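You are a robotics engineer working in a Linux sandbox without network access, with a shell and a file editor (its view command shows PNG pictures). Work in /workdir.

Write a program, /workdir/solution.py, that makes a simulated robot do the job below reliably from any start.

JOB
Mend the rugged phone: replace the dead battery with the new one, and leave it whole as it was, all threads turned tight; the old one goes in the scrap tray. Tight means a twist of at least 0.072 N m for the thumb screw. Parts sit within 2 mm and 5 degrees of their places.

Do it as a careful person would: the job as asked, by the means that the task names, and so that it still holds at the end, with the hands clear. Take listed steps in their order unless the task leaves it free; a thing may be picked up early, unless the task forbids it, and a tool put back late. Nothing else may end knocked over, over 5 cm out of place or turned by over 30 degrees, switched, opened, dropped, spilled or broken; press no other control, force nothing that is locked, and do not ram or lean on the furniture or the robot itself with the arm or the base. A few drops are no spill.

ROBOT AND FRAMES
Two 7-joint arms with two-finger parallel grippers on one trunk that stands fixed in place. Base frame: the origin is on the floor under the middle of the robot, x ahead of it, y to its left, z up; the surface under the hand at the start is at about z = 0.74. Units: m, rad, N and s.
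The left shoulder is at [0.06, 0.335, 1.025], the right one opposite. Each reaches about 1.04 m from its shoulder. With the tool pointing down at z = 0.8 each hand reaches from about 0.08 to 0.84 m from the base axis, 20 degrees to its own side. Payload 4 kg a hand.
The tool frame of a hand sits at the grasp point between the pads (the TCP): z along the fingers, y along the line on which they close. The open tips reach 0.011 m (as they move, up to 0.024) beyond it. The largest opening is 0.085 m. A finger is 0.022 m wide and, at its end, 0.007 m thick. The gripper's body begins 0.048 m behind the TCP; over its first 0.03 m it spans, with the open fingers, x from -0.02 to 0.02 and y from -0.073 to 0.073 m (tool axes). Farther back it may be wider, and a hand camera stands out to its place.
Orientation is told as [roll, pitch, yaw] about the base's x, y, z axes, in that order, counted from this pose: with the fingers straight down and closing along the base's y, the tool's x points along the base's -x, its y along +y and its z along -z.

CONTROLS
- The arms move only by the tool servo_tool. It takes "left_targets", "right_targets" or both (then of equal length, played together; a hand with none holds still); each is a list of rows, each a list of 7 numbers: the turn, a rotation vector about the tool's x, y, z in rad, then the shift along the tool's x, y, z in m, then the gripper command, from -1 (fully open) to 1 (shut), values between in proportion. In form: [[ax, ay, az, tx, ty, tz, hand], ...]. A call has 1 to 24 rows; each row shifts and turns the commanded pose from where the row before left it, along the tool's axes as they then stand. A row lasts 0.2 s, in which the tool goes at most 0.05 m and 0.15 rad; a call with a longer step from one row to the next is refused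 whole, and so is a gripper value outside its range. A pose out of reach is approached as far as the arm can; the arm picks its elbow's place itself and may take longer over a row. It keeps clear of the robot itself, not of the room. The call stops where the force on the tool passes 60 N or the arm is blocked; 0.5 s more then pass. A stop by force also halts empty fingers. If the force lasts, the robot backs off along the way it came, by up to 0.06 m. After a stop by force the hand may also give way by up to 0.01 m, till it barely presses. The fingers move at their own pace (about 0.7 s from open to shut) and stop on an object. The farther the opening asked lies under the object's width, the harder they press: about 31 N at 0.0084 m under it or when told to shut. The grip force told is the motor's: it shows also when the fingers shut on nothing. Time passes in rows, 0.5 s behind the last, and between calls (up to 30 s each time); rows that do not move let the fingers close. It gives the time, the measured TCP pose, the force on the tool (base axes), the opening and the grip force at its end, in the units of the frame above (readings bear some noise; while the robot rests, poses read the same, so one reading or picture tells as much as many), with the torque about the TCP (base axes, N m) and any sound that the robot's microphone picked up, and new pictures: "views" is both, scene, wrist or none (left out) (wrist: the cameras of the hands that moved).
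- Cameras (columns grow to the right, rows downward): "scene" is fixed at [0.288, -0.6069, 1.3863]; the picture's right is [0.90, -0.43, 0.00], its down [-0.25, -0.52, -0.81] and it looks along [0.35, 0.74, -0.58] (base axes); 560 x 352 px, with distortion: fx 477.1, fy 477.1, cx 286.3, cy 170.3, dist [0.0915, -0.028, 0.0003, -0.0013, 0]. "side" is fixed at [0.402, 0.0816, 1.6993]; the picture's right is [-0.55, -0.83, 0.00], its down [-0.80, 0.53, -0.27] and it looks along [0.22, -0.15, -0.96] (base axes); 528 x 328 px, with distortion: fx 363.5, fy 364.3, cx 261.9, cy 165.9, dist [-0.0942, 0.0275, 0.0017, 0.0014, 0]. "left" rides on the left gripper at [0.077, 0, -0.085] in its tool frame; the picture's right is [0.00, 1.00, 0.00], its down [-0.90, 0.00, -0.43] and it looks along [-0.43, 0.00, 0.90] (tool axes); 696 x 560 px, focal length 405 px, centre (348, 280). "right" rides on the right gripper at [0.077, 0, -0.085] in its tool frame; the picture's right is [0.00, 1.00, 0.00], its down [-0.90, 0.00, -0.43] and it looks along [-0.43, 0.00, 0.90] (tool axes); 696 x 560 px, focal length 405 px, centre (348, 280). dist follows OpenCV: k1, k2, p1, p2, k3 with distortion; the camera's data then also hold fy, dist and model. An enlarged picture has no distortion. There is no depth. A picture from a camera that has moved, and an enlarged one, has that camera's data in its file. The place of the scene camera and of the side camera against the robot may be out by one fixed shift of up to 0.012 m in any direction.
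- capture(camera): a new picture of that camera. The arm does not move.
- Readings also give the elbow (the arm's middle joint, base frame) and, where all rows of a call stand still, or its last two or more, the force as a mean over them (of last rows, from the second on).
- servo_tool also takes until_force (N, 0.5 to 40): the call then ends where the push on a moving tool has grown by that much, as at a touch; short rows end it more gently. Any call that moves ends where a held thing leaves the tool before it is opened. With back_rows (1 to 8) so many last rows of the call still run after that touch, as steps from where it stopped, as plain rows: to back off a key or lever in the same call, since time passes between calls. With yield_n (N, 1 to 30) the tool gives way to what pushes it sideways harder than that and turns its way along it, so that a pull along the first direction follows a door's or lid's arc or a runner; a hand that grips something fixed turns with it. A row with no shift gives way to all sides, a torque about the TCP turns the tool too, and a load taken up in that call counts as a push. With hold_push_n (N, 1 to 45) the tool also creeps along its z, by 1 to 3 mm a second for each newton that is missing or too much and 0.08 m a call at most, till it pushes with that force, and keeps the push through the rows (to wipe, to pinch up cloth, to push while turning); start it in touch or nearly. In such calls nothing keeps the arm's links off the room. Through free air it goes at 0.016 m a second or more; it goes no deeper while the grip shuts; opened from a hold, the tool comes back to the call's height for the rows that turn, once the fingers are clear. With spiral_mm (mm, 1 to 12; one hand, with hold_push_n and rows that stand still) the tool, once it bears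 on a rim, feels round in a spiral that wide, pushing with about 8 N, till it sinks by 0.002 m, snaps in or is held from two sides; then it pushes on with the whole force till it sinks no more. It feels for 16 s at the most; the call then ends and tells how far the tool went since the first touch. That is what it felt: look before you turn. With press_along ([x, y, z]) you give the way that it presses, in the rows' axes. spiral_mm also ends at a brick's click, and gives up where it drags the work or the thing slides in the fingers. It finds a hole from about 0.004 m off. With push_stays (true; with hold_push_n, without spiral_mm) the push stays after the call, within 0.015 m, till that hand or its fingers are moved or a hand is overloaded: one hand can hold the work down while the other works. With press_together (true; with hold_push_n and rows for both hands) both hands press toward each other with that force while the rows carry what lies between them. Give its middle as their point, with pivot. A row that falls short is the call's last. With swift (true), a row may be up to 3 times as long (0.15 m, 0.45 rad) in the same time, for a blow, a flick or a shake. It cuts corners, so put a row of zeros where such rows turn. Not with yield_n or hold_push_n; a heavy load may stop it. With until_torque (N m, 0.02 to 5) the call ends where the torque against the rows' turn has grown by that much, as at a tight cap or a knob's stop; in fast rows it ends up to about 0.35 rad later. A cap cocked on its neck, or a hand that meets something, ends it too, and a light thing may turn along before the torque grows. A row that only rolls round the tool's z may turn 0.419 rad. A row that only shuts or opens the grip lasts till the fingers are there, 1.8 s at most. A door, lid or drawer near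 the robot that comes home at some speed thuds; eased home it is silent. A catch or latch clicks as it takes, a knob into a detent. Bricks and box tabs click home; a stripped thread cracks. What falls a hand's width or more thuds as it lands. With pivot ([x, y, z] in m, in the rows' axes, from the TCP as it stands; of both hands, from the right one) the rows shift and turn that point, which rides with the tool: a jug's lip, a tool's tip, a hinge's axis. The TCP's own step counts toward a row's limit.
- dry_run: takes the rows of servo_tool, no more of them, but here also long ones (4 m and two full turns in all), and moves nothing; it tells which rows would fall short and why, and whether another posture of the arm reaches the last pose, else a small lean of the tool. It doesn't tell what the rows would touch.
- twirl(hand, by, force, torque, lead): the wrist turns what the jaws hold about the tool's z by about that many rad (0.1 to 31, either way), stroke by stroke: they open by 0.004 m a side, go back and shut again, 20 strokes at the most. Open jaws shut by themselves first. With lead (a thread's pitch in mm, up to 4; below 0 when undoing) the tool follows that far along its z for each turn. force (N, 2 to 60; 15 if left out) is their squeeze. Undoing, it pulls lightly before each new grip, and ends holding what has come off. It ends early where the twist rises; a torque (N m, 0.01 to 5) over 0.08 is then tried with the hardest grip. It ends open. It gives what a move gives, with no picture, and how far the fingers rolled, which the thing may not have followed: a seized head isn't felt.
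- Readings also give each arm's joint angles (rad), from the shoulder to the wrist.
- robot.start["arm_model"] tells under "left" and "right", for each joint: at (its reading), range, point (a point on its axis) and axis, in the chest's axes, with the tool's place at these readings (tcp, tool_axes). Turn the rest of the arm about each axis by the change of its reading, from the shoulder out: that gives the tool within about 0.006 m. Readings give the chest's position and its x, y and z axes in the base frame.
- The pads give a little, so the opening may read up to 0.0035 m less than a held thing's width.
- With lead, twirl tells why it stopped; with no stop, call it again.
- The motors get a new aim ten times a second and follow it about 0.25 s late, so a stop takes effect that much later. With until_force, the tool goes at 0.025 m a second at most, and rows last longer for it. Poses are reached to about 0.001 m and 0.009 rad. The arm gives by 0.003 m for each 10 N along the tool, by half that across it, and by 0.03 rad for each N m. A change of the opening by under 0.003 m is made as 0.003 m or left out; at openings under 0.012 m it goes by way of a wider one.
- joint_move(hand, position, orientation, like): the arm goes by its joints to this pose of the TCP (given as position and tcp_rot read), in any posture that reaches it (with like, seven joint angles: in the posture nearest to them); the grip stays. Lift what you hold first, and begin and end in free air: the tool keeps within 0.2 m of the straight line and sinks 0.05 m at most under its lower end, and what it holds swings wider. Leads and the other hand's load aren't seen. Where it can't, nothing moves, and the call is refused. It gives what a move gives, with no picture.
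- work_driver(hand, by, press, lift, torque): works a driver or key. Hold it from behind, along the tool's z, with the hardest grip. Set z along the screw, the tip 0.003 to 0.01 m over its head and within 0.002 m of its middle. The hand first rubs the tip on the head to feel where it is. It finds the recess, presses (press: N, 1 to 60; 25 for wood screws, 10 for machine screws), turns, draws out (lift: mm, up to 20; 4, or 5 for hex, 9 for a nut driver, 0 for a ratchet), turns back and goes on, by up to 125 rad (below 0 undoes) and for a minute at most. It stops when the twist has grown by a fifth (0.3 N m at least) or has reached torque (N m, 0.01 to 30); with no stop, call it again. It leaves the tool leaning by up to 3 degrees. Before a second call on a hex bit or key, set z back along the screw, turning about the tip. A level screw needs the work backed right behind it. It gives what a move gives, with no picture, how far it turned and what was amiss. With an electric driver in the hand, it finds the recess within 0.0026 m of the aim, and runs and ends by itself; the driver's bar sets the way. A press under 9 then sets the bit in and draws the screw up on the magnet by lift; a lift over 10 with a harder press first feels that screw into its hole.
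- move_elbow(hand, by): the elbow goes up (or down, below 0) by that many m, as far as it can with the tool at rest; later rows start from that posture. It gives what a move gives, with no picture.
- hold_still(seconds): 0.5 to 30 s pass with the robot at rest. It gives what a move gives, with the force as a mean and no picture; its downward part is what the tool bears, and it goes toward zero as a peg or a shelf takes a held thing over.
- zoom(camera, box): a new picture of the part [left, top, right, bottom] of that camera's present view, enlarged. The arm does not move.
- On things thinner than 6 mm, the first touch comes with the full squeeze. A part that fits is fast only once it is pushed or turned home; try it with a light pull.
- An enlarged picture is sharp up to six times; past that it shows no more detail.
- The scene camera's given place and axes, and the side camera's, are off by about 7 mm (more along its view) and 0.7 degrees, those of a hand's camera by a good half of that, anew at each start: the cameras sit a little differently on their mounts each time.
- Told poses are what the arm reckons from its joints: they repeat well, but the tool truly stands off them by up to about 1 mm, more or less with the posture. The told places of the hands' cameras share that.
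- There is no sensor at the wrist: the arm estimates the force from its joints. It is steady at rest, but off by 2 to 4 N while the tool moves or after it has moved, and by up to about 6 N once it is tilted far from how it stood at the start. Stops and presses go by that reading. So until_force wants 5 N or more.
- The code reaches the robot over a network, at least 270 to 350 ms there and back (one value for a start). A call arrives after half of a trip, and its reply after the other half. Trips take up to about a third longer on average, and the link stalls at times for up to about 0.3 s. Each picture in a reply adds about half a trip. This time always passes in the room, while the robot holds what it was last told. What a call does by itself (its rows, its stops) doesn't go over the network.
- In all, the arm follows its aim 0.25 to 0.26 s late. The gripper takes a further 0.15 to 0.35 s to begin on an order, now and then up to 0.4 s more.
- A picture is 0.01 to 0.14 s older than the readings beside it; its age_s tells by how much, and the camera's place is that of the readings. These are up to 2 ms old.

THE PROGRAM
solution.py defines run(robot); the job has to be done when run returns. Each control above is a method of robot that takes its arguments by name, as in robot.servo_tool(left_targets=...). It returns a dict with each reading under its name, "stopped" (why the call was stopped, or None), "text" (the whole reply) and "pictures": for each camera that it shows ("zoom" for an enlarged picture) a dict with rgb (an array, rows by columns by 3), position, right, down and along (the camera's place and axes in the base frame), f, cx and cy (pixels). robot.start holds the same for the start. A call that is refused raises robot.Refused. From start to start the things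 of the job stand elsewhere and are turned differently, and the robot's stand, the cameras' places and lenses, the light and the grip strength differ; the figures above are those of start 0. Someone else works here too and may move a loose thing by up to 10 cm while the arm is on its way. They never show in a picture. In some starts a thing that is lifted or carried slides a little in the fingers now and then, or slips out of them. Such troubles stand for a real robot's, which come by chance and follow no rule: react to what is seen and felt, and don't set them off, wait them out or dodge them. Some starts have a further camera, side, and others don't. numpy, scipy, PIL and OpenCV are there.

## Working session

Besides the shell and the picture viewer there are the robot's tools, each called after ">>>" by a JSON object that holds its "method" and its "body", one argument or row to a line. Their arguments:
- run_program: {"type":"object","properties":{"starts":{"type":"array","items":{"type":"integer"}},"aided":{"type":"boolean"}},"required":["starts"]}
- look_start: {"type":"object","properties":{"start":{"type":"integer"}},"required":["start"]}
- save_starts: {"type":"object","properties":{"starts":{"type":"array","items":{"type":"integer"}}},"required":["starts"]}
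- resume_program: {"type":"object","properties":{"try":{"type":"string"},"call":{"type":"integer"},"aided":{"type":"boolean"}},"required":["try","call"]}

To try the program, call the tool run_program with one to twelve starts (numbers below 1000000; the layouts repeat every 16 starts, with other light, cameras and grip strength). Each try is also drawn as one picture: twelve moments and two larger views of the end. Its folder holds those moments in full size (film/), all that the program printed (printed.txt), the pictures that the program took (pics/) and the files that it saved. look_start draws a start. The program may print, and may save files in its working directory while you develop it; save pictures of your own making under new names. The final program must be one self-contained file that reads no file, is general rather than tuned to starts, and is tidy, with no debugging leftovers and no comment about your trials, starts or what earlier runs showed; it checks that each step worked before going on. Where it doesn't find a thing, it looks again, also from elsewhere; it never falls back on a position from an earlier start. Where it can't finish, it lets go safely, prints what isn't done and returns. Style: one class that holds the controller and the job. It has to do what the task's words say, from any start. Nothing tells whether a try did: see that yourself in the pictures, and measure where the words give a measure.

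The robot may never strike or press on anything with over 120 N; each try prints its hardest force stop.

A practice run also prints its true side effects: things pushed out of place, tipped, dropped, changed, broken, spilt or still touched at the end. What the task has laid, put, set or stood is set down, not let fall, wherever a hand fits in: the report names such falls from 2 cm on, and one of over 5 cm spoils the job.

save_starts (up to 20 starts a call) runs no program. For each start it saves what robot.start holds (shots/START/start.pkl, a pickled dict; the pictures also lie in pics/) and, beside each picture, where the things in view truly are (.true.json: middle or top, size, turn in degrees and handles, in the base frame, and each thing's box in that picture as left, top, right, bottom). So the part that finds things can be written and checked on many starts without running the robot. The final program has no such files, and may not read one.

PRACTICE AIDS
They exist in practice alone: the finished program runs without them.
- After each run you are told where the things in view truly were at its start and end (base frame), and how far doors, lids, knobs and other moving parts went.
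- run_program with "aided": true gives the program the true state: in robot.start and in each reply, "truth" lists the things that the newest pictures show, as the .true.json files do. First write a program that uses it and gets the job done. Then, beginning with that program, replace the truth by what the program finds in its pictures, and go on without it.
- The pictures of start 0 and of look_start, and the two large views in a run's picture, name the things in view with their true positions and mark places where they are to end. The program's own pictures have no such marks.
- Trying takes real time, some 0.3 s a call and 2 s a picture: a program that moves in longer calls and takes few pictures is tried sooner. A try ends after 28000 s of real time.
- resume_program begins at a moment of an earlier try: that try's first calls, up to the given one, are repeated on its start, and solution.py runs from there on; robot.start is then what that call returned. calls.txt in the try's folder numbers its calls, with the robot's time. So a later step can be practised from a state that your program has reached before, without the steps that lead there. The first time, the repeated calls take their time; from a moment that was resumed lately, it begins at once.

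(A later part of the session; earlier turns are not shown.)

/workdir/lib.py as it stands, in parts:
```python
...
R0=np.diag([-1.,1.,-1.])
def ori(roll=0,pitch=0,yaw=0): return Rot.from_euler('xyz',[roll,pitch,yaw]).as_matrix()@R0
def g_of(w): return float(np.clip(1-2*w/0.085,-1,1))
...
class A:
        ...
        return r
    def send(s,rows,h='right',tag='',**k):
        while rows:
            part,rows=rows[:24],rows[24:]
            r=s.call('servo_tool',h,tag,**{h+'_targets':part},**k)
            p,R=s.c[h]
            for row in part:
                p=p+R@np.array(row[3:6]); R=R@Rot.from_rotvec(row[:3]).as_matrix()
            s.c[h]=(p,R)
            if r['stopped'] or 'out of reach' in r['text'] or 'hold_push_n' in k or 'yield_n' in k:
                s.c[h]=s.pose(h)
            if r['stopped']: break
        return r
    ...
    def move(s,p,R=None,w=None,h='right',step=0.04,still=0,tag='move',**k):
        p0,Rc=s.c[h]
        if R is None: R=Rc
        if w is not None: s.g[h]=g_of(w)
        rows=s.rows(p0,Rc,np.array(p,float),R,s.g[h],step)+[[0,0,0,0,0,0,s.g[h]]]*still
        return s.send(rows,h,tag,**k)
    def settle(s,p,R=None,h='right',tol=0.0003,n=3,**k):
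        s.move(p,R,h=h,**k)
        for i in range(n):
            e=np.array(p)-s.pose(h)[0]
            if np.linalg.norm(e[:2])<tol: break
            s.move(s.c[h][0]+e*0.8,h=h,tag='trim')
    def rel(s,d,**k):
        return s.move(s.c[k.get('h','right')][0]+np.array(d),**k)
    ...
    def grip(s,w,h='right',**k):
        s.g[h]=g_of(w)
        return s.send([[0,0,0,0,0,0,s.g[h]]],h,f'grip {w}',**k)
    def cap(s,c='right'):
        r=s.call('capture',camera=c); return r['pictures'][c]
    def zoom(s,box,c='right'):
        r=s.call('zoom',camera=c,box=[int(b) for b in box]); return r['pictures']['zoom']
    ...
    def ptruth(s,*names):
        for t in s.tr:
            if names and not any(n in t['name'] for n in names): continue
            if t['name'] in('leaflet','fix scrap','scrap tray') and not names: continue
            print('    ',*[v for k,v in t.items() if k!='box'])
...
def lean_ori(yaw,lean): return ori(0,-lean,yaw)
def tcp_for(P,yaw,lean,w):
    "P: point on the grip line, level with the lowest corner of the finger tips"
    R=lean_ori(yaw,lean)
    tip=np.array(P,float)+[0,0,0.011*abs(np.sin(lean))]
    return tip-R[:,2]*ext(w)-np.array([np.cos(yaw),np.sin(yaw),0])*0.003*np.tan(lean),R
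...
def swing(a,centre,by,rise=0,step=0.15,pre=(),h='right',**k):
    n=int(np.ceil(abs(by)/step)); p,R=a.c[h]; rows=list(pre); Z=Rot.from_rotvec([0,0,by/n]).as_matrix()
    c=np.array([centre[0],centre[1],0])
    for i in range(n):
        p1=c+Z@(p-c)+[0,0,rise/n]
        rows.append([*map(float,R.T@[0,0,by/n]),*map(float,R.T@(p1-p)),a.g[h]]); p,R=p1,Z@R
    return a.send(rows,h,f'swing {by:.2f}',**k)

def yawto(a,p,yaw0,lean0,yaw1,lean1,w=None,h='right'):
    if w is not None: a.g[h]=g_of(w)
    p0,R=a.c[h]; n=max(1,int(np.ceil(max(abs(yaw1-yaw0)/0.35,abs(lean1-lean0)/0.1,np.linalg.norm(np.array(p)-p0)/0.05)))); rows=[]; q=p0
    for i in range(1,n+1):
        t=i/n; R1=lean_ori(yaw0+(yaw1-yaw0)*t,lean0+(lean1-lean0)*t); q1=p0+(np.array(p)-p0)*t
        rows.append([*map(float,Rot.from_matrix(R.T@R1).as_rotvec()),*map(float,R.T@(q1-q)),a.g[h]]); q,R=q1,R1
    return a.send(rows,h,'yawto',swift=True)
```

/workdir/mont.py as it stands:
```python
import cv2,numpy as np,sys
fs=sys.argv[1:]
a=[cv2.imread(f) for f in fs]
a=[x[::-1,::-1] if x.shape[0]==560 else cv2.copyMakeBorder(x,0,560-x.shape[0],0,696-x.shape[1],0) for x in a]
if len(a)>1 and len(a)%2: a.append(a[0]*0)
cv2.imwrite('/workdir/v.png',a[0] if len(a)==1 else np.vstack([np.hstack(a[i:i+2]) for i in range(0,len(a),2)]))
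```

View /workdir/v.png

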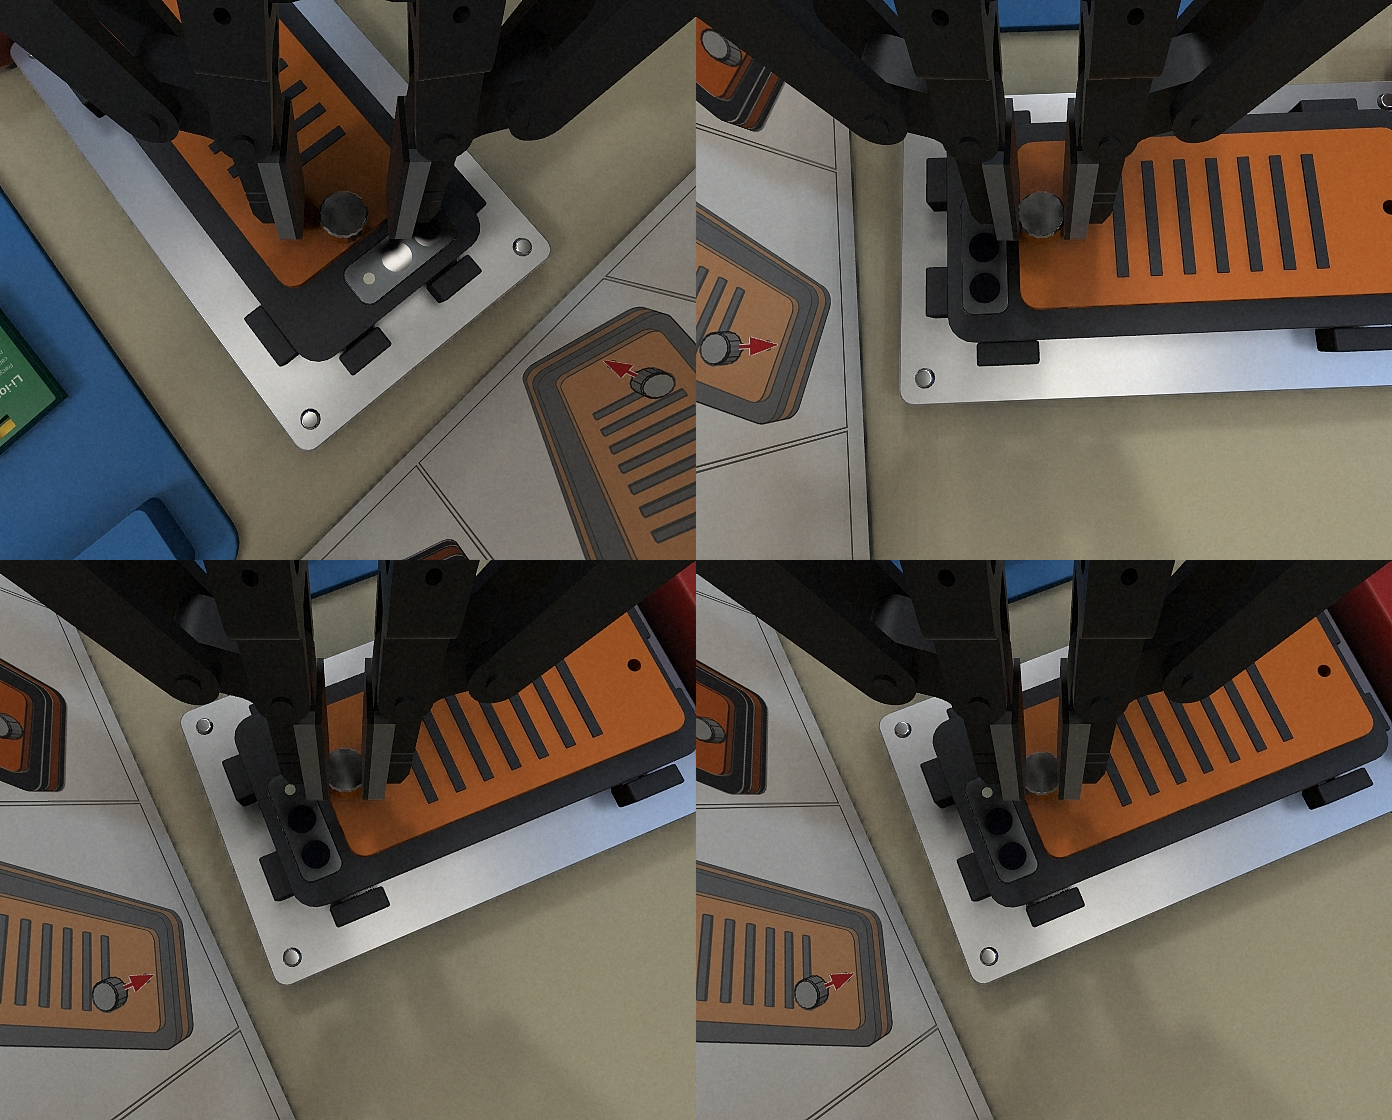

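```bash
cd /workdir; tail -2 runs/012_start0/calls.txt; cat > solution.py <<'E'
import sys; sys.path.insert(0,'/workdir')
from lib import *
def run(robot):
    a=A(robot)
    a.move([0.55,-0.15,0.9],ori(0,0,0))
    g=a.g['right']
    a.send([[0,0,0,0.00004,0.00014,0.000004,g]]*24)
    a.send([[0,0,0,0.00004,0.00014,0.000004,g]]*24)
    a.send([[0,0,0,0.00004,0.00014,0.000004,g]]*24)
    print(a.c['right'][0])
    a.send([[0.0004,0.0014,0.00004,0,0,0,g]]*24)
    a.send([[0.0004,0.0014,0.00004,0,0,0,g]]*24)
    print(Rot.from_matrix(a.c['right'][1]@R0.T).as_euler('xyz'))
    a.move([0.55,-0.15,0.9],ori(0,0,0))
    a.send([[0,0.14,0,0.04,0,0,g]]); print(a.c['right'][0])
    a.send([[0,-0.14,0,0,0,0,g]]); print(a.c['right'][0])
    a.send([[0,0.4,0,-0.08,0,0,g]],swift=True); print(a.c['right'][0])
    a.send([[0,-0.4,0,0,0,0,g]],swift=True); print(a.c['right'][0])
E
```

```text
127 288.3 s servo_tool
128 288.6 s capture
```

>>> {"method": "run_program", "body": {
  "starts": [0],
  "aided": true
}}

```text
start 0: the program ran to its end; ended at 37 s after 11 calls; force stops 0; side effects: none; picture: runs/013_start0/film.png
truly, at the start (base frame, m): new battery middle [0.683, -0.166, 0.747], turned -86.0 degrees; back cover middle [0.669, -0.02, 0.769], turned -90.0 degrees; thumb screw middle [0.61, -0.02, 0.775], turned -90.0 degrees; thumb screw middle [0.728, -0.02, 0.775], turned -90.0 degrees; fix scrap top [0.516, -0.033, 0.744], turned -90.0 degrees; scrap tray middle [0.516, -0.033, 0.755], turned -90.0 degrees; rugged phone middle [0.678, -0.02, 0.762], turned -90.0 degrees
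truly, at the end (base frame, m): new battery middle [0.683, -0.166, 0.747], turned -86.0 degrees; back cover middle [0.669, -0.02, 0.769], turned -90.0 degrees; thumb screw middle [0.61, -0.02, 0.775], turned -90.0 degrees; thumb screw middle [0.728, -0.02, 0.775], turned -90.0 degrees; fix scrap top [0.516, -0.033, 0.744], turned -90.0 degrees; scrap tray middle [0.516, -0.033, 0.755], turned -90.0 degrees; rugged phone middle [0.678, -0.02, 0.762], turned -90.0 degrees; leaflet middle [0.902, -0.044, 0.873], turned -86.0 degrees
[1] move t=1.9 p=[0.5501, -0.1491, 0.8996] r=[0.0, 0.002, 0.0] F=[-2.0, 0.5, -0.4] T=[-0.14, -0.47, -0.04] w=0.0852 gf=0.0  
[2] servo_tool t=7.5 p=[0.5504, -0.1476, 0.8998] r=[0.0, 0.0, 0.0] F=[-2.4, -0.7, -0.9] T=[0.15, -0.48, -0.05] w=0.0852 gf=0.1  
[3] servo_tool t=13.2 p=[0.5504, -0.1453, 0.8999] r=[0.0, 0.0, 0.0] F=[-1.5, -0.1, -2.0] T=[0.16, -0.34, 0.04] w=0.0852 gf=0.1  
[4] servo_tool t=18.8 p=[0.5503, -0.1431, 0.9] r=[0.0, 0.0, 0.0] F=[-1.0, 0.4, -1.8] T=[-0.07, -0.34, -0.05] w=0.0852 gf=0.2  
[ 0.5471 -0.1399  0.8997]
[5] servo_tool t=24.5 p=[0.5498, -0.1427, 0.9] r=[-0.003, 0.031, 0.0] F=[-2.0, -1.3, 0.1] T=[0.16, -0.39, 0.15] w=0.0852 gf=0.1  
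[6] servo_tool t=30.1 p=[0.5504, -0.143, 0.9] r=[-0.014, 0.061, -0.002] F=[-1.3, -1.0, -1.1] T=[0.26, -0.33, 0.18] w=0.0852 gf=0.0  
[-0.0193  0.0672 -0.0026]
[7] move t=31.3 p=[0.5532, -0.1518, 0.9006] r=[0.002, -0.001, 0.0] F=[-1.6, 0.3, 0.4] T=[-0.01, -0.32, -0.09] w=0.0852 gf=0.1  
[8] servo_tool t=32.4 p=[0.5131, -0.1524, 0.9009] r=[0.004, 0.136, 0.002] F=[-0.5, -0.7, -1.7] T=[0.16, -0.08, -0.02] w=0.0852 gf=0.0  
[ 0.51 -0.15  0.9 ]
[9] servo_tool t=33.4 p=[0.5135, -0.1534, 0.8997] r=[0.002, 0.002, 0.0] F=[-1.9, -0.5, 1.3] T=[0.11, -0.45, 0.03] w=0.0852 gf=0.0  
[ 0.51 -0.15  0.9 ]
[10] servo_tool t=35.7 p=[0.5926, -0.1523, 0.9] r=[0.0, 0.401, 0.002] F=[-1.4, -0.8, -1.8] T=[0.1, -0.22, -0.03] w=0.0852 gf=0.0  
[ 0.59 -0.15  0.9 ]
[11] servo_tool t=37.1 p=[0.5934, -0.1523, 0.9004] r=[0.0, -0.003, 0.001] F=[-0.8, -1.7, -0.8] T=[0.19, -0.17, 0.01] w=0.0852 gf=0.0  
[ 0.59 -0.15  0.9 ]
```

```bash
cd /workdir; python3 - <<'E'
s=open('lib.py').read()
s=s.replace('''    def send(s,rows,h='right',tag='',**k):
''','''    def send(s,rows,h='right',tag='',**k):
        p,R=s.c[h]; q,Q=p,R; out=[]
        for row in rows:
            p=p+R@np.array(row[3:6]); R=R@Rot.from_rotvec(row[:3]).as_matrix()
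            if not any(row[:6]): out.append(row); continue
            rv=np.round(Rot.from_matrix(Q.T@R).as_rotvec(),4); d=np.round(Q.T@(p-q),4)
            if not any(row[:2]): rv[:2]=0
            q=q+Q@d; Q=Q@Rot.from_rotvec(rv).as_matrix(); out.append([*map(float,rv),*map(float,d),row[6]])
        rows=out
''')
open('lib.py','w').write(s)
E
cat > solution.py <<'E'
import sys; sys.path.insert(0,'/workdir')
from lib import *
def run(robot):
    a=A(robot)
    S=np.array([0.7285,-0.02,0.778]); L=-0.3; y0=0.44-np.pi
    a.rel([0,0,0.01],w=0.028)
    p,R=tcp_for(S,y0-1.0,L,0.016)
    yawto(a,p+[0,0,0.02],-1.955,-0.298,y0-1.0,L,w=0.028)
    a.settle(p,n=1)
    a.g['right']=g_of(0.010)
    swing(a,S,2.0,rise=0.00025,pre=[[0,0,0,0,0,0,a.g['right']]],step=0.148)
    a.rel([0,0,0.003]); a.cap(); a.ptruth('screw')
    a.rel([0,0,0.03]); a.cap()
    p,R=tcp_for([0.7772,-0.1525,0.775],0.2-np.pi,L,0.016)
    yawto(a,p+[0,0,0.02],y0+1.0,L,0.2-np.pi,L)
    a.cap(); a.ptruth('screw')
    p,R=tcp_for([0.7772,-0.1525,0.765],0.2-np.pi,L,0.016)
    a.settle(p); a.cap(); a.ptruth('screw')
    a.rel([0,0,-0.012],step=0.001,until_force=5); a.cap(); a.ptruth('screw')
E
```

```text
(no output)
```

>>> {"method": "resume_program", "body": {
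  "try": "runs/012_start0",
  "call": 127,
  "aided": true
}}

```text
start 0: the program ran to its end; ended at 310 s after 15 calls; force stops 0; side effects: fix screw1 is still touched; picture: runs/014_start0/film.png
truly, at the start (base frame, m): new battery middle [0.683, -0.166, 0.747], turned -86.0 degrees; back cover middle [0.669, -0.02, 0.769], turned -90.0 degrees; thumb screw middle [0.61, -0.02, 0.775], turned -90.0 degrees; thumb screw middle [0.728, -0.02, 0.775], turned -90.0 degrees; fix scrap top [0.516, -0.033, 0.744], turned -90.0 degrees; scrap tray middle [0.516, -0.033, 0.755], turned -90.0 degrees; rugged phone middle [0.678, -0.02, 0.762], turned -90.0 degrees
truly, at the end (base frame, m): new battery middle [0.683, -0.166, 0.747], turned -86.0 degrees; back cover middle [0.669, -0.02, 0.769], turned -90.0 degrees; thumb screw middle [0.619, -0.286, 0.752], turned 0.0 degrees; thumb screw middle [0.777, -0.152, 0.765], turned -81.0 degrees; fix scrap top [0.516, -0.033, 0.744], turned -90.0 degrees; rugged phone middle [0.678, -0.02, 0.762], turned -90.0 degrees; leaflet middle [0.902, -0.044, 0.873], turned -86.0 degrees; scrap tray middle [0.516, -0.033, 0.755], turned -90.0 degrees
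[1] move t=290.4 p=[0.7272, -0.0258, 0.8248] r=[0.007, 0.288, -1.969] F=[-2.8, -1.0, -1.3] T=[0.14, -0.53, 0.02] w=0.0283 gf=0.1  
[2] yawto t=293.0 p=[0.7222, -0.0158, 0.8244] r=[-0.003, 0.3, 2.576] F=[-1.3, -2.4, 0.7] T=[0.32, -0.31, 0.1] w=0.0283 gf=0.1  
[3] move t=294.2 p=[0.7218, -0.0156, 0.8038] r=[0.0, 0.3, 2.581] F=[-1.2, -2.0, 0.9] T=[0.34, -0.25, 0.16] w=0.0283 gf=0.0  
[4] swing 2.00 t=298.4 p=[0.7275, -0.0277, 0.8036] r=[-0.002, 0.304, -1.7] F=[-1.0, 1.0, -0.5] T=[0.02, -0.24, -0.04] w=0.0156 gf=15.9  
[5] move t=299.4 p=[0.7275, -0.0281, 0.8071] r=[0.0, 0.302, -1.702] F=[0.4, 1.8, -2.1] T=[0.01, -0.13, -0.03] w=0.0156 gf=16.3  
     thumb screw [0.619, -0.286, 0.752] [0.016, 0.016, 0.018] 0.0 90 [0.742, 0.761]
     thumb screw [0.729, -0.02, 0.782] [0.016, 0.016, 0.018] -10.0 0 [0.773, 0.791]
[7] move t=301.2 p=[0.7274, -0.0274, 0.8368] r=[0.0, 0.304, -1.702] F=[-1.5, -0.1, -0.3] T=[0.14, -0.28, 0.07] w=0.0156 gf=16.2  
[9] yawto t=303.7 p=[0.7698, -0.1542, 0.821] r=[-0.004, 0.297, -2.938] F=[-1.3, -0.9, -0.4] T=[0.16, -0.22, 0.08] w=0.0156 gf=16.4  
     thumb screw [0.619, -0.286, 0.752] [0.016, 0.016, 0.018] 0.0 90 [0.742, 0.761]
     thumb screw [0.777, -0.153, 0.795] [0.016, 0.016, 0.018] -81.0 0 [0.786, 0.804]
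[11] move t=305.3 p=[0.7696, -0.154, 0.7909] r=[-0.005, 0.297, -2.939] F=[-2.4, 0.2, 1.1] T=[-0.21, -0.28, 0.0] w=0.0156 gf=16.8  
[12] trim t=306.4 p=[0.7694, -0.1539, 0.7908] r=[-0.005, 0.297, -2.939] F=[-1.5, -1.4, 2.0] T=[0.17, -0.31, 0.15] w=0.0156 gf=16.4  
     thumb screw [0.619, -0.286, 0.752] [0.016, 0.016, 0.018] 0.0 90 [0.742, 0.761]
     thumb screw [0.777, -0.152, 0.767] [0.016, 0.016, 0.018] -81.0 3 [0.757, 0.776]
[14] move t=309.0 p=[0.7695, -0.1541, 0.7892] r=[-0.005, 0.297, -2.939] F=[-2.1, -0.5, 3.0] T=[0.06, -0.17, 0.04] w=0.0156 gf=16.8 stopped in row 6 (right hand): the force on the tool changed by as much as  
     thumb screw [0.619, -0.286, 0.752] [0.016, 0.016, 0.018] 0.0 90 [0.742, 0.761]
     thumb screw [0.777, -0.152, 0.765] [0.016, 0.016, 0.018] -81.0 3 [0.756, 0.774]
```

```bash
cd /workdir;  python3 mont.py $(ls runs/014_start0/pics/*right.png | tail -4)
```

```text
(no output)
```

View /workdir/v.png

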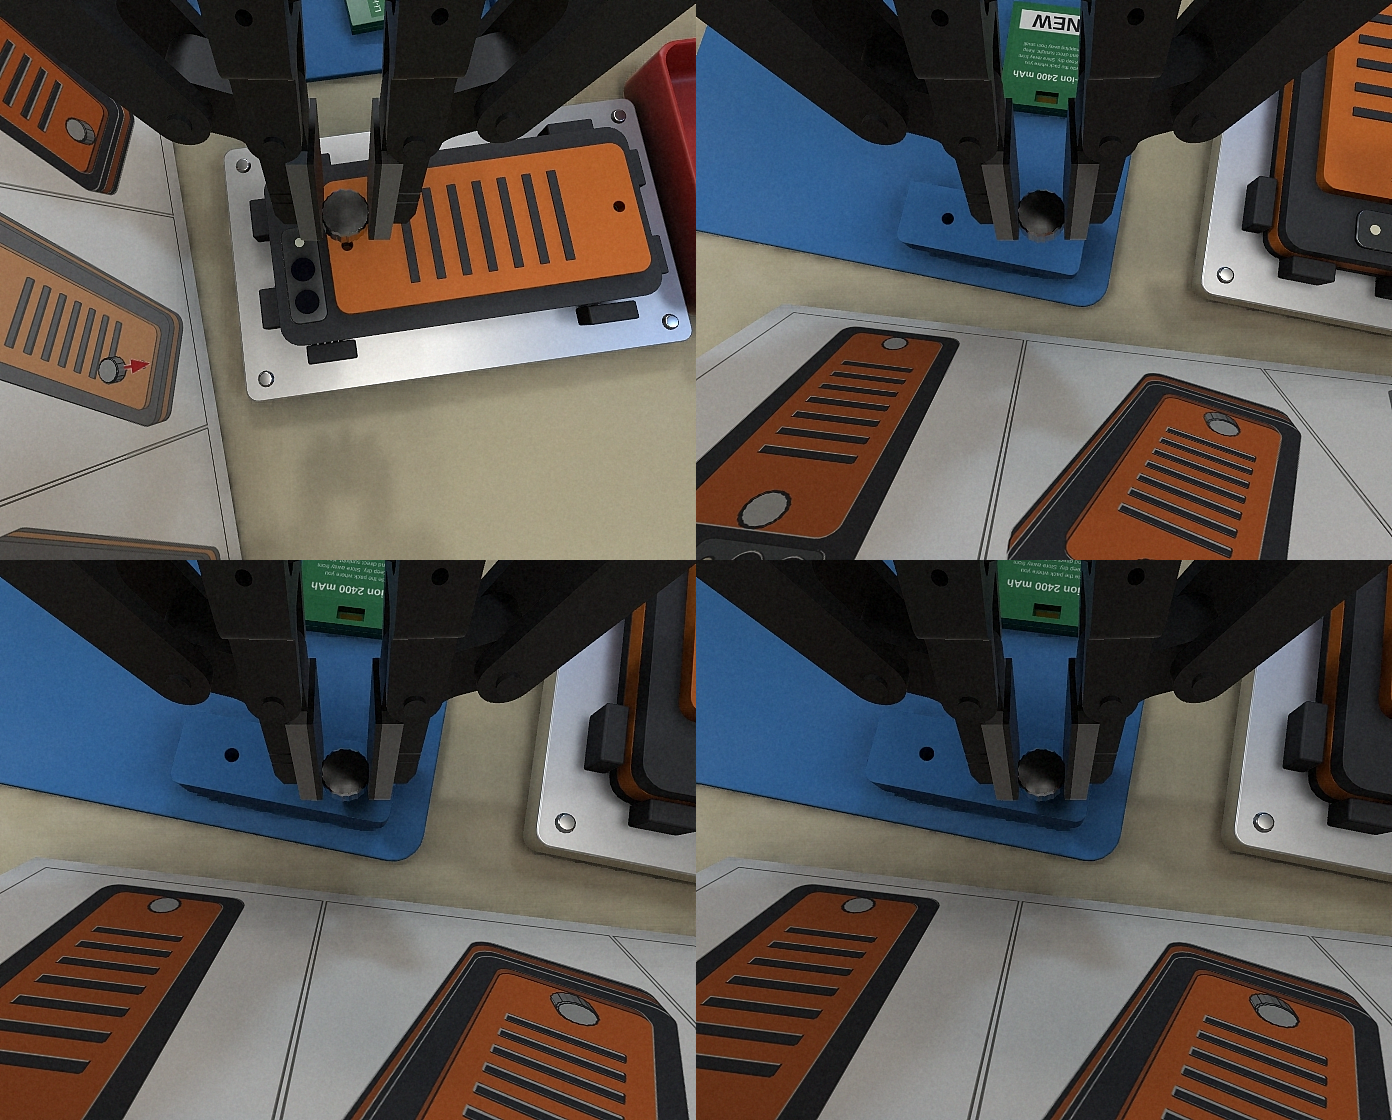

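```bash
cd /workdir; cat >> lib.py <<'E'
def view(a,C,yaw0,yaw,hgt,lean=0,lean0=0,w=0.085):
    "camera axis through C, camera hgt above it"
    R=lean_ori(yaw,lean); al=R@np.array([-0.43,0,0.903]); cam=np.array(C)-al*hgt/-al[2]
    yawto(a,cam-R@np.array([0.077,0,-0.085]),yaw0,lean0,yaw,lean,w=w)
    a.send([[0,0,0,0,0,0,a.g['right']]])
    return a.cap()
E
cat > solution.py <<'E'
import sys; sys.path.insert(0,'/workdir')
from lib import *
def run(robot):
    a=A(robot)
    S=np.array([0.7285,-0.02,0.778]); L=-0.3; y0=0.44-np.pi
    a.rel([0,0,0.01],w=0.028)
    p,R=tcp_for(S,y0-1.0,L,0.016)
    yawto(a,p+[0,0,0.02],-1.955,-0.298,y0-1.0,L,w=0.028)
    a.settle(p,n=1)
    a.g['right']=g_of(0.010)
    swing(a,S,2.0,rise=0.00025,pre=[[0,0,0,0,0,0,a.g['right']]],step=0.148)
    a.rel([0,0,0.03])
    yawto(a,[0.70,-0.30,0.83],y0+1.0,L,-1.57,0)
    a.move([0.70,-0.30,0.782]); a.grip(0.03); a.rel([0,0,0.05])
    yawto(a,[0.669,-0.02,0.83],-1.57,0,0,0,w=0.07)
    a.settle([0.669,-0.02,0.7902],n=1); a.cap()
    a.grip(0.05); a.cap()
    a.rel([0,0,0.012],step=0.002); a.cap(); a.ptruth()
    a.rel([0,0,0.03]); a.cap(); a.cap('scene')
    a.move([0.45,-0.2,0.81]); a.move([0.45,-0.2,0.775]); a.rel([0,0,-0.015],step=0.002,until_force=5); a.cap(); a.ptruth()
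    a.grip(0.075); a.rel([0,0,0.06])
    C=[0.669,-0.02,0.765]
    view(a,C,0,0,0.15); a.ptruth()
    view(a,C,0,-1.57,0.15)
    view(a,C,-1.57,-3.14,0.17,lean=-0.4)
    a.zoom([174,140,522,420])
    view(a,C,-3.14,-4.71,0.15,lean0=-0.4)
    view(a,C,-4.71,0,0.15)
E
```

```text
(no output)
```

>>> {"method": "resume_program", "body": {
  "try": "runs/012_start0",
  "call": 127,
  "aided": true
}}

```text
start 0: the program ran to its end; ended at 352 s after 41 calls; force stops 0; side effects: none; picture: runs/015_start0/film.png
truly, at the start (base frame, m): new battery middle [0.683, -0.166, 0.747], turned -86.0 degrees; back cover middle [0.669, -0.02, 0.769], turned -90.0 degrees; thumb screw middle [0.61, -0.02, 0.775], turned -90.0 degrees; thumb screw middle [0.728, -0.02, 0.775], turned -90.0 degrees; fix scrap top [0.516, -0.033, 0.744], turned -90.0 degrees; scrap tray middle [0.516, -0.033, 0.755], turned -90.0 degrees; rugged phone middle [0.678, -0.02, 0.762], turned -90.0 degrees
truly, at the end (base frame, m): new battery middle [0.683, -0.166, 0.747], turned -86.0 degrees; back cover middle [0.45, -0.2, 0.745], turned -90.0 degrees; battery connector middle [0.697, -0.02, 0.765], turned -90.0 degrees; battery bracket middle [0.657, -0.02, 0.767], turned -90.0 degrees; thumb screw middle [0.619, -0.286, 0.752], turned 0.0 degrees; thumb screw middle [0.698, -0.29, 0.752], turned -3.0 degrees; dead battery middle [0.661, -0.021, 0.76], turned -90.0 degrees; fix scrap top [0.516, -0.033, 0.744], turned -90.0 degrees; rugged phone middle [0.678, -0.02, 0.762], turned -90.0 degrees; scrap tray middle [0.516, -0.033, 0.755], turned -90.0 degrees; leaflet middle [0.902, -0.044, 0.873], turned -86.0 degrees
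016, 0.018] -3.0 90 [0.742, 0.761]
     dead battery [0.661, -0.021, 0.76] [0.045, 0.054, 0.007] -90.0 0 [0.757, 0.764]
     rugged phone [0.678, -0.02, 0.762] [0.078, 0.166, 0.02] -90.0 0 [0.752, 0.771]
[24] grip 0.075 t=324.6 p=[0.4503, -0.2001, 0.7661] r=[0.0, 0.006, -0.002] F=[-2.4, -1.1, -0.1] T=[0.14, -0.55, 0.02] w=0.0751 gf=0.1  
[25] move t=325.9 p=[0.4501, -0.2007, 0.8266] r=[0.002, 0.004, 0.0] F=[-1.2, 1.3, -0.2] T=[-0.12, -0.18, 0.02] w=0.0751 gf=0.1  
[26] yawto t=328.9 p=[0.6743, -0.0214, 0.8321] r=[-0.002, -0.005, -0.002] F=[-1.9, 0.8, -0.6] T=[-0.19, -0.33, 0.03] w=0.0852 gf=0.0  
[27] servo_tool t=330.6 p=[0.6748, -0.0206, 0.831] r=[-0.002, -0.004, 0.0] F=[-3.3, 0.3, -0.4] T=[-0.09, -0.55, 0.02] w=0.0852 gf=0.0  
     new battery [0.683, -0.166, 0.747] [0.045, 0.054, 0.007] -86.0 0 [0.744, 0.751]
     back cover [0.45, -0.2, 0.745] [0.058, 0.134, 0.011] -90.0 0 [0.74, 0.751]
     battery connector [0.697, -0.02, 0.765] [0.015, 0.036, 0.008] -90.0 0 [0.761, 0.77]
     battery bracket [0.657, -0.02, 0.767] [0.054, 0.012, 0.005] -90.0 0 [0.764, 0.77]
     thumb screw [0.619, -0.286, 0.752] [0.016, 0.016, 0.018] 0.0 90 [0.742, 0.761]
     thumb screw [0.698, -0.29, 0.752] [0.016, 0.016, 0.018] -3.0 90 [0.742, 0.761]
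     dead battery [0.661, -0.021, 0.76] [0.045, 0.054, 0.007] -90.0 0 [0.757, 0.764]
     rugged phone [0.678, -0.02, 0.762] [0.078, 0.166, 0.02] -90.0 0 [0.752, 0.771]
[29] yawto t=333.3 p=[0.6688, -0.0261, 0.8312] r=[0.002, 0.005, -1.573] F=[-0.7, -0.4, -0.9] T=[0.17, -0.18, -0.02] w=0.0852 gf=0.1  
[30] servo_tool t=334.3 p=[0.6686, -0.0261, 0.8309] r=[0.002, 0.005, -1.568] F=[-0.3, -0.1, 0.7] T=[0.09, -0.16, 0.01] w=0.0852 gf=0.0  
[32] yawto t=337.8 p=[0.6387, -0.0214, 0.8268] r=[-0.004, 0.403, -3.138] F=[-1.1, 0.1, 2.0] T=[0.08, -0.23, 0.24] w=0.0852 gf=0.0  
[33] servo_tool t=339.7 p=[0.6392, -0.0201, 0.8283] r=[-0.004, 0.403, -3.138] F=[-1.7, -0.6, 1.4] T=[0.1, -0.32, 0.16] w=0.0852 gf=0.1  
[36] yawto t=343.6 p=[0.6691, -0.0153, 0.8313] r=[-0.002, -0.003, 1.569] F=[-0.9, -0.4, 0.1] T=[0.24, -0.32, 0.04] w=0.0852 gf=0.0  
[37] servo_tool t=344.7 p=[0.6691, -0.0151, 0.8316] r=[-0.002, -0.004, 1.572] F=[-0.9, -0.4, 0.2] T=[0.2, -0.33, 0.02] w=0.0852 gf=0.1  
[39] yawto t=350.4 p=[0.6748, -0.0207, 0.8306] r=[0.005, -0.002, 0.004] F=[-1.3, -0.4, -0.6] T=[0.09, -0.34, -0.04] w=0.0852 gf=0.1  
[40] servo_tool t=351.4 p=[0.6747, -0.0203, 0.831] r=[0.004, -0.002, -0.002] F=[-1.5, -0.6, -0.5] T=[0.1, -0.36, -0.04] w=0.0852 gf=0.0
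```

```bash
cd /workdir; cut -c1-220 runs/015_start0/printed.txt | sed -n 9,32p; ls runs/015_start0/pics/*png;  python3 mont.py $(ls runs/015_start0/pics/*{right,zoom}.png | sort| tail -6|head -4)
```

```text
[9] move t=305.8 p=[0.7002, -0.3006, 0.831] r=[-0.005, 0.002, -1.569] F=[-0.8, -0.4, -0.3] T=[0.1, -0.25, 0.1] w=0.0305 gf=0.1  
[10] yawto t=307.9 p=[0.6699, -0.0209, 0.8292] r=[-0.002, 0.003, 0.0] F=[-2.8, -0.4, 0.0] T=[0.08, -0.57, 0.06] w=0.0703 gf=0.1  
[11] move t=309.1 p=[0.6692, -0.02, 0.7898] r=[0.0, 0.007, 0.0] F=[-1.2, 0.6, -1.2] T=[0.01, -0.39, 0.0] w=0.0703 gf=0.1  
[13] grip 0.05 t=311.1 p=[0.669, -0.0202, 0.79] r=[0.0, 0.006, 0.0] F=[-0.3, 0.9, 0.8] T=[-0.15, -0.23, -0.04] w=0.0581 gf=24.4  
[15] move t=313.9 p=[0.6693, -0.0201, 0.8015] r=[0.002, 0.006, 0.0] F=[-3.6, -0.7, -1.1] T=[-0.02, -0.63, -0.01] w=0.0581 gf=23.6  
     new battery [0.683, -0.166, 0.747] [0.045, 0.054, 0.007] -86.0 0 [0.744, 0.751]
     back cover [0.669, -0.02, 0.781] [0.058, 0.134, 0.011] -90.0 0 [0.775, 0.787]
     thumb screw [0.619, -0.286, 0.752] [0.016, 0.016, 0.018] 0.0 90 [0.742, 0.761]
     rugged phone [0.678, -0.02, 0.762] [0.078, 0.166, 0.02] -90.0 0 [0.752, 0.771]
[17] move t=315.6 p=[0.6687, -0.0201, 0.8317] r=[0.002, 0.006, 0.0] F=[0.2, -0.6, -1.2] T=[0.02, -0.07, 0.06] w=0.0581 gf=23.7  
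[20] move t=319.1 p=[0.4501, -0.2005, 0.81] r=[0.002, 0.004, -0.002] F=[-0.3, -1.4, 0.0] T=[0.25, -0.2, -0.01] w=0.0581 gf=24.1  
[21] move t=320.3 p=[0.4506, -0.1998, 0.7747] r=[0.002, 0.004, 0.0] F=[-2.5, -0.1, -0.7] T=[0.03, -0.52, 0.14] w=0.0581 gf=24.4  
[22] move t=322.6 p=[0.4502, -0.2001, 0.7661] r=[0.0, 0.006, 0.0] F=[-2.8, -1.2, 0.3] T=[0.12, -0.56, 0.02] w=0.0581 gf=24.2 stopped in row 7 (right hand): the force on the tool changed by as much as  
     new battery [0.683, -0.166, 0.747] [0.045, 0.054, 0.007] -86.0 0 [0.744, 0.751]
     back cover [0.45, -0.2, 0.746] [0.058, 0.134, 0.011] -90.0 0 [0.74, 0.751]
     battery connector [0.697, -0.02, 0.765] [0.015, 0.036, 0.008] -90.0 0 [0.761, 0.77]
     battery bracket [0.657, -0.02, 0.767] [0.054, 0.012, 0.005] -90.0 0 [0.764, 0.77]
     thumb screw [0.619, -0.286, 0.752] [0.016, 0.016, 0.018] 0.0 90 [0.742, 0.761]
     thumb screw [0.698, -0.29, 0.752] [0.016, 0.016, 0.018] -3.0 90 [0.742, 0.761]
     dead battery [0.661, -0.021, 0.76] [0.045, 0.054, 0.007] -90.0 0 [0.757, 0.764]
     rugged phone [0.678, -0.02, 0.762] [0.078, 0.166, 0.02] -90.0 0 [0.752, 0.771]
[24] grip 0.075 t=324.6 p=[0.4503, -0.2001, 0.7661] r=[0.0, 0.006, -0.002] F=[-2.4, -1.1, -0.1] T=[0.14, -0.55, 0.02] w=0.0751 gf=0.1  
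[25] move t=325.9 p=[0.4501, -0.2007, 0.8266] r=[0.002, 0.004, 0.0] F=[-1.2, 1.3, -0.2] T=[-0.12, -0.18, 0.02] w=0.0751 gf=0.1  
[26] yawto t=328.9 p=[0.6743, -0.0214, 0.8321] r=[-0.002, -0.005, -0.002] F=[-1.9, 0.8, -0.6] T=[-0.19, -0.33, 0.03] w=0.0852 gf=0.0  
runs/015_start0/pics/178_right.png
runs/015_start0/pics/180_right.png
runs/015_start0/pics/182_right.png
runs/015_start0/pics/184_right.png
runs/015_start0/pics/185_scene.png
runs/015_start0/pics/189_right.png
runs/015_start0/pics/194_right.png
runs/015_start0/pics/198_right.png
runs/015_start0/pics/201_right.png
runs/015_start0/pics/202_zoom.png
runs/015_start0/pics/205_right.png
runs/015_start0/pics/209_right.png
```

View /workdir/v.png

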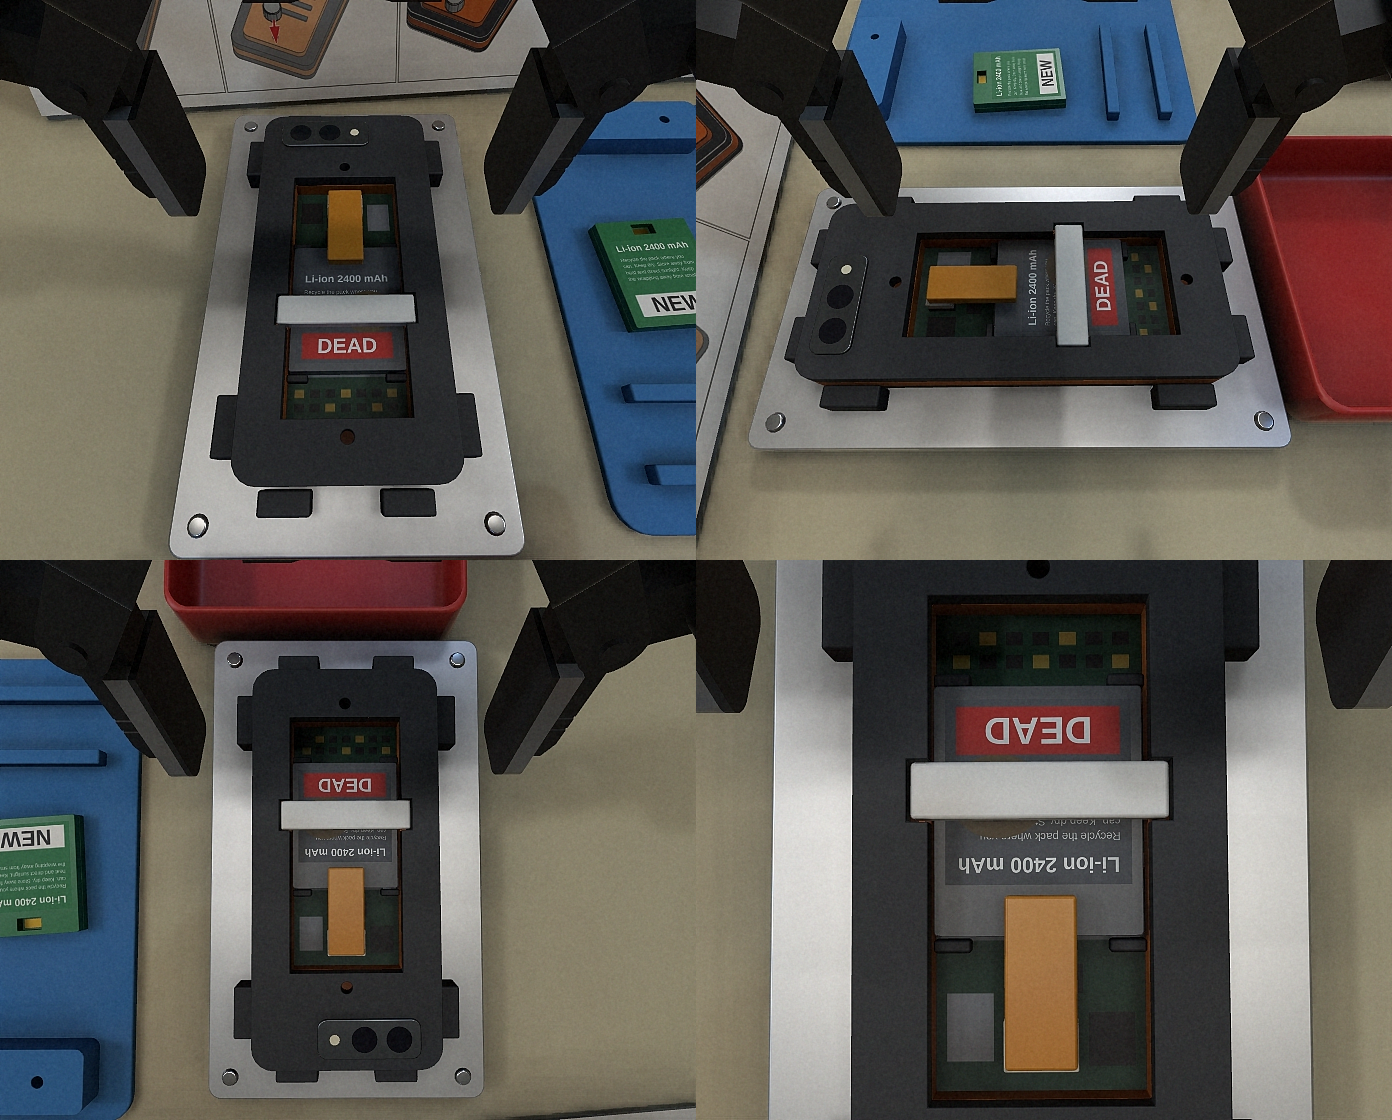

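```bash
cd /workdir; cat > solution.py <<'E'
import sys; sys.path.insert(0,'/workdir')
from lib import *
def run(robot):
    a=A(robot)
    a.cap()
    T={t['name']:t for t in a.tr}; T.update({t['name']:t for t in robot.start['truth']})
    C=np.array(T['back cover']['centre']); B=np.array(T['new battery']['centre'])
    still=[[0,0,0,0,0,0,-1]]
    def shot(p,y0,y1):
        yawto(a,p,y0,0,y1,0); a.send(still); a.cap()
    p=np.array([C[0]-0.02,C[1]-0.005,0.84])
    shot([C[0]-0.12,C[1]-0.1,0.98],0,0)
    shot(p+[-0.03,-0.05,0.04],0,0)
    shot(p,0,0)
    shot(p,0,-1.57)
    shot(p,-1.57,-3.14)
    shot(p,-3.14,-4.71)
    shot(p+[-0.04,0.0,0.0],-4.71,-1.57)
    a.move([p[0],p[1],0.81],w=0.0); a.send([[0,0,0,0,0,0,1]]); a.cap()
    a.move([p[0],p[1],0.79],step=0.0015,until_force=5)
    a.move(p+[0,0,0.02],w=0.085)
    shot([C[0]-0.03,C[1]-0.19,0.88],-1.57,0)
    shot([C[0]+0.03,C[1]-0.16,0.83],0,0)
    shot([C[0]+0.0,C[1]-0.16,0.83],0,-1.57)
E
```

```text
(no output)
```

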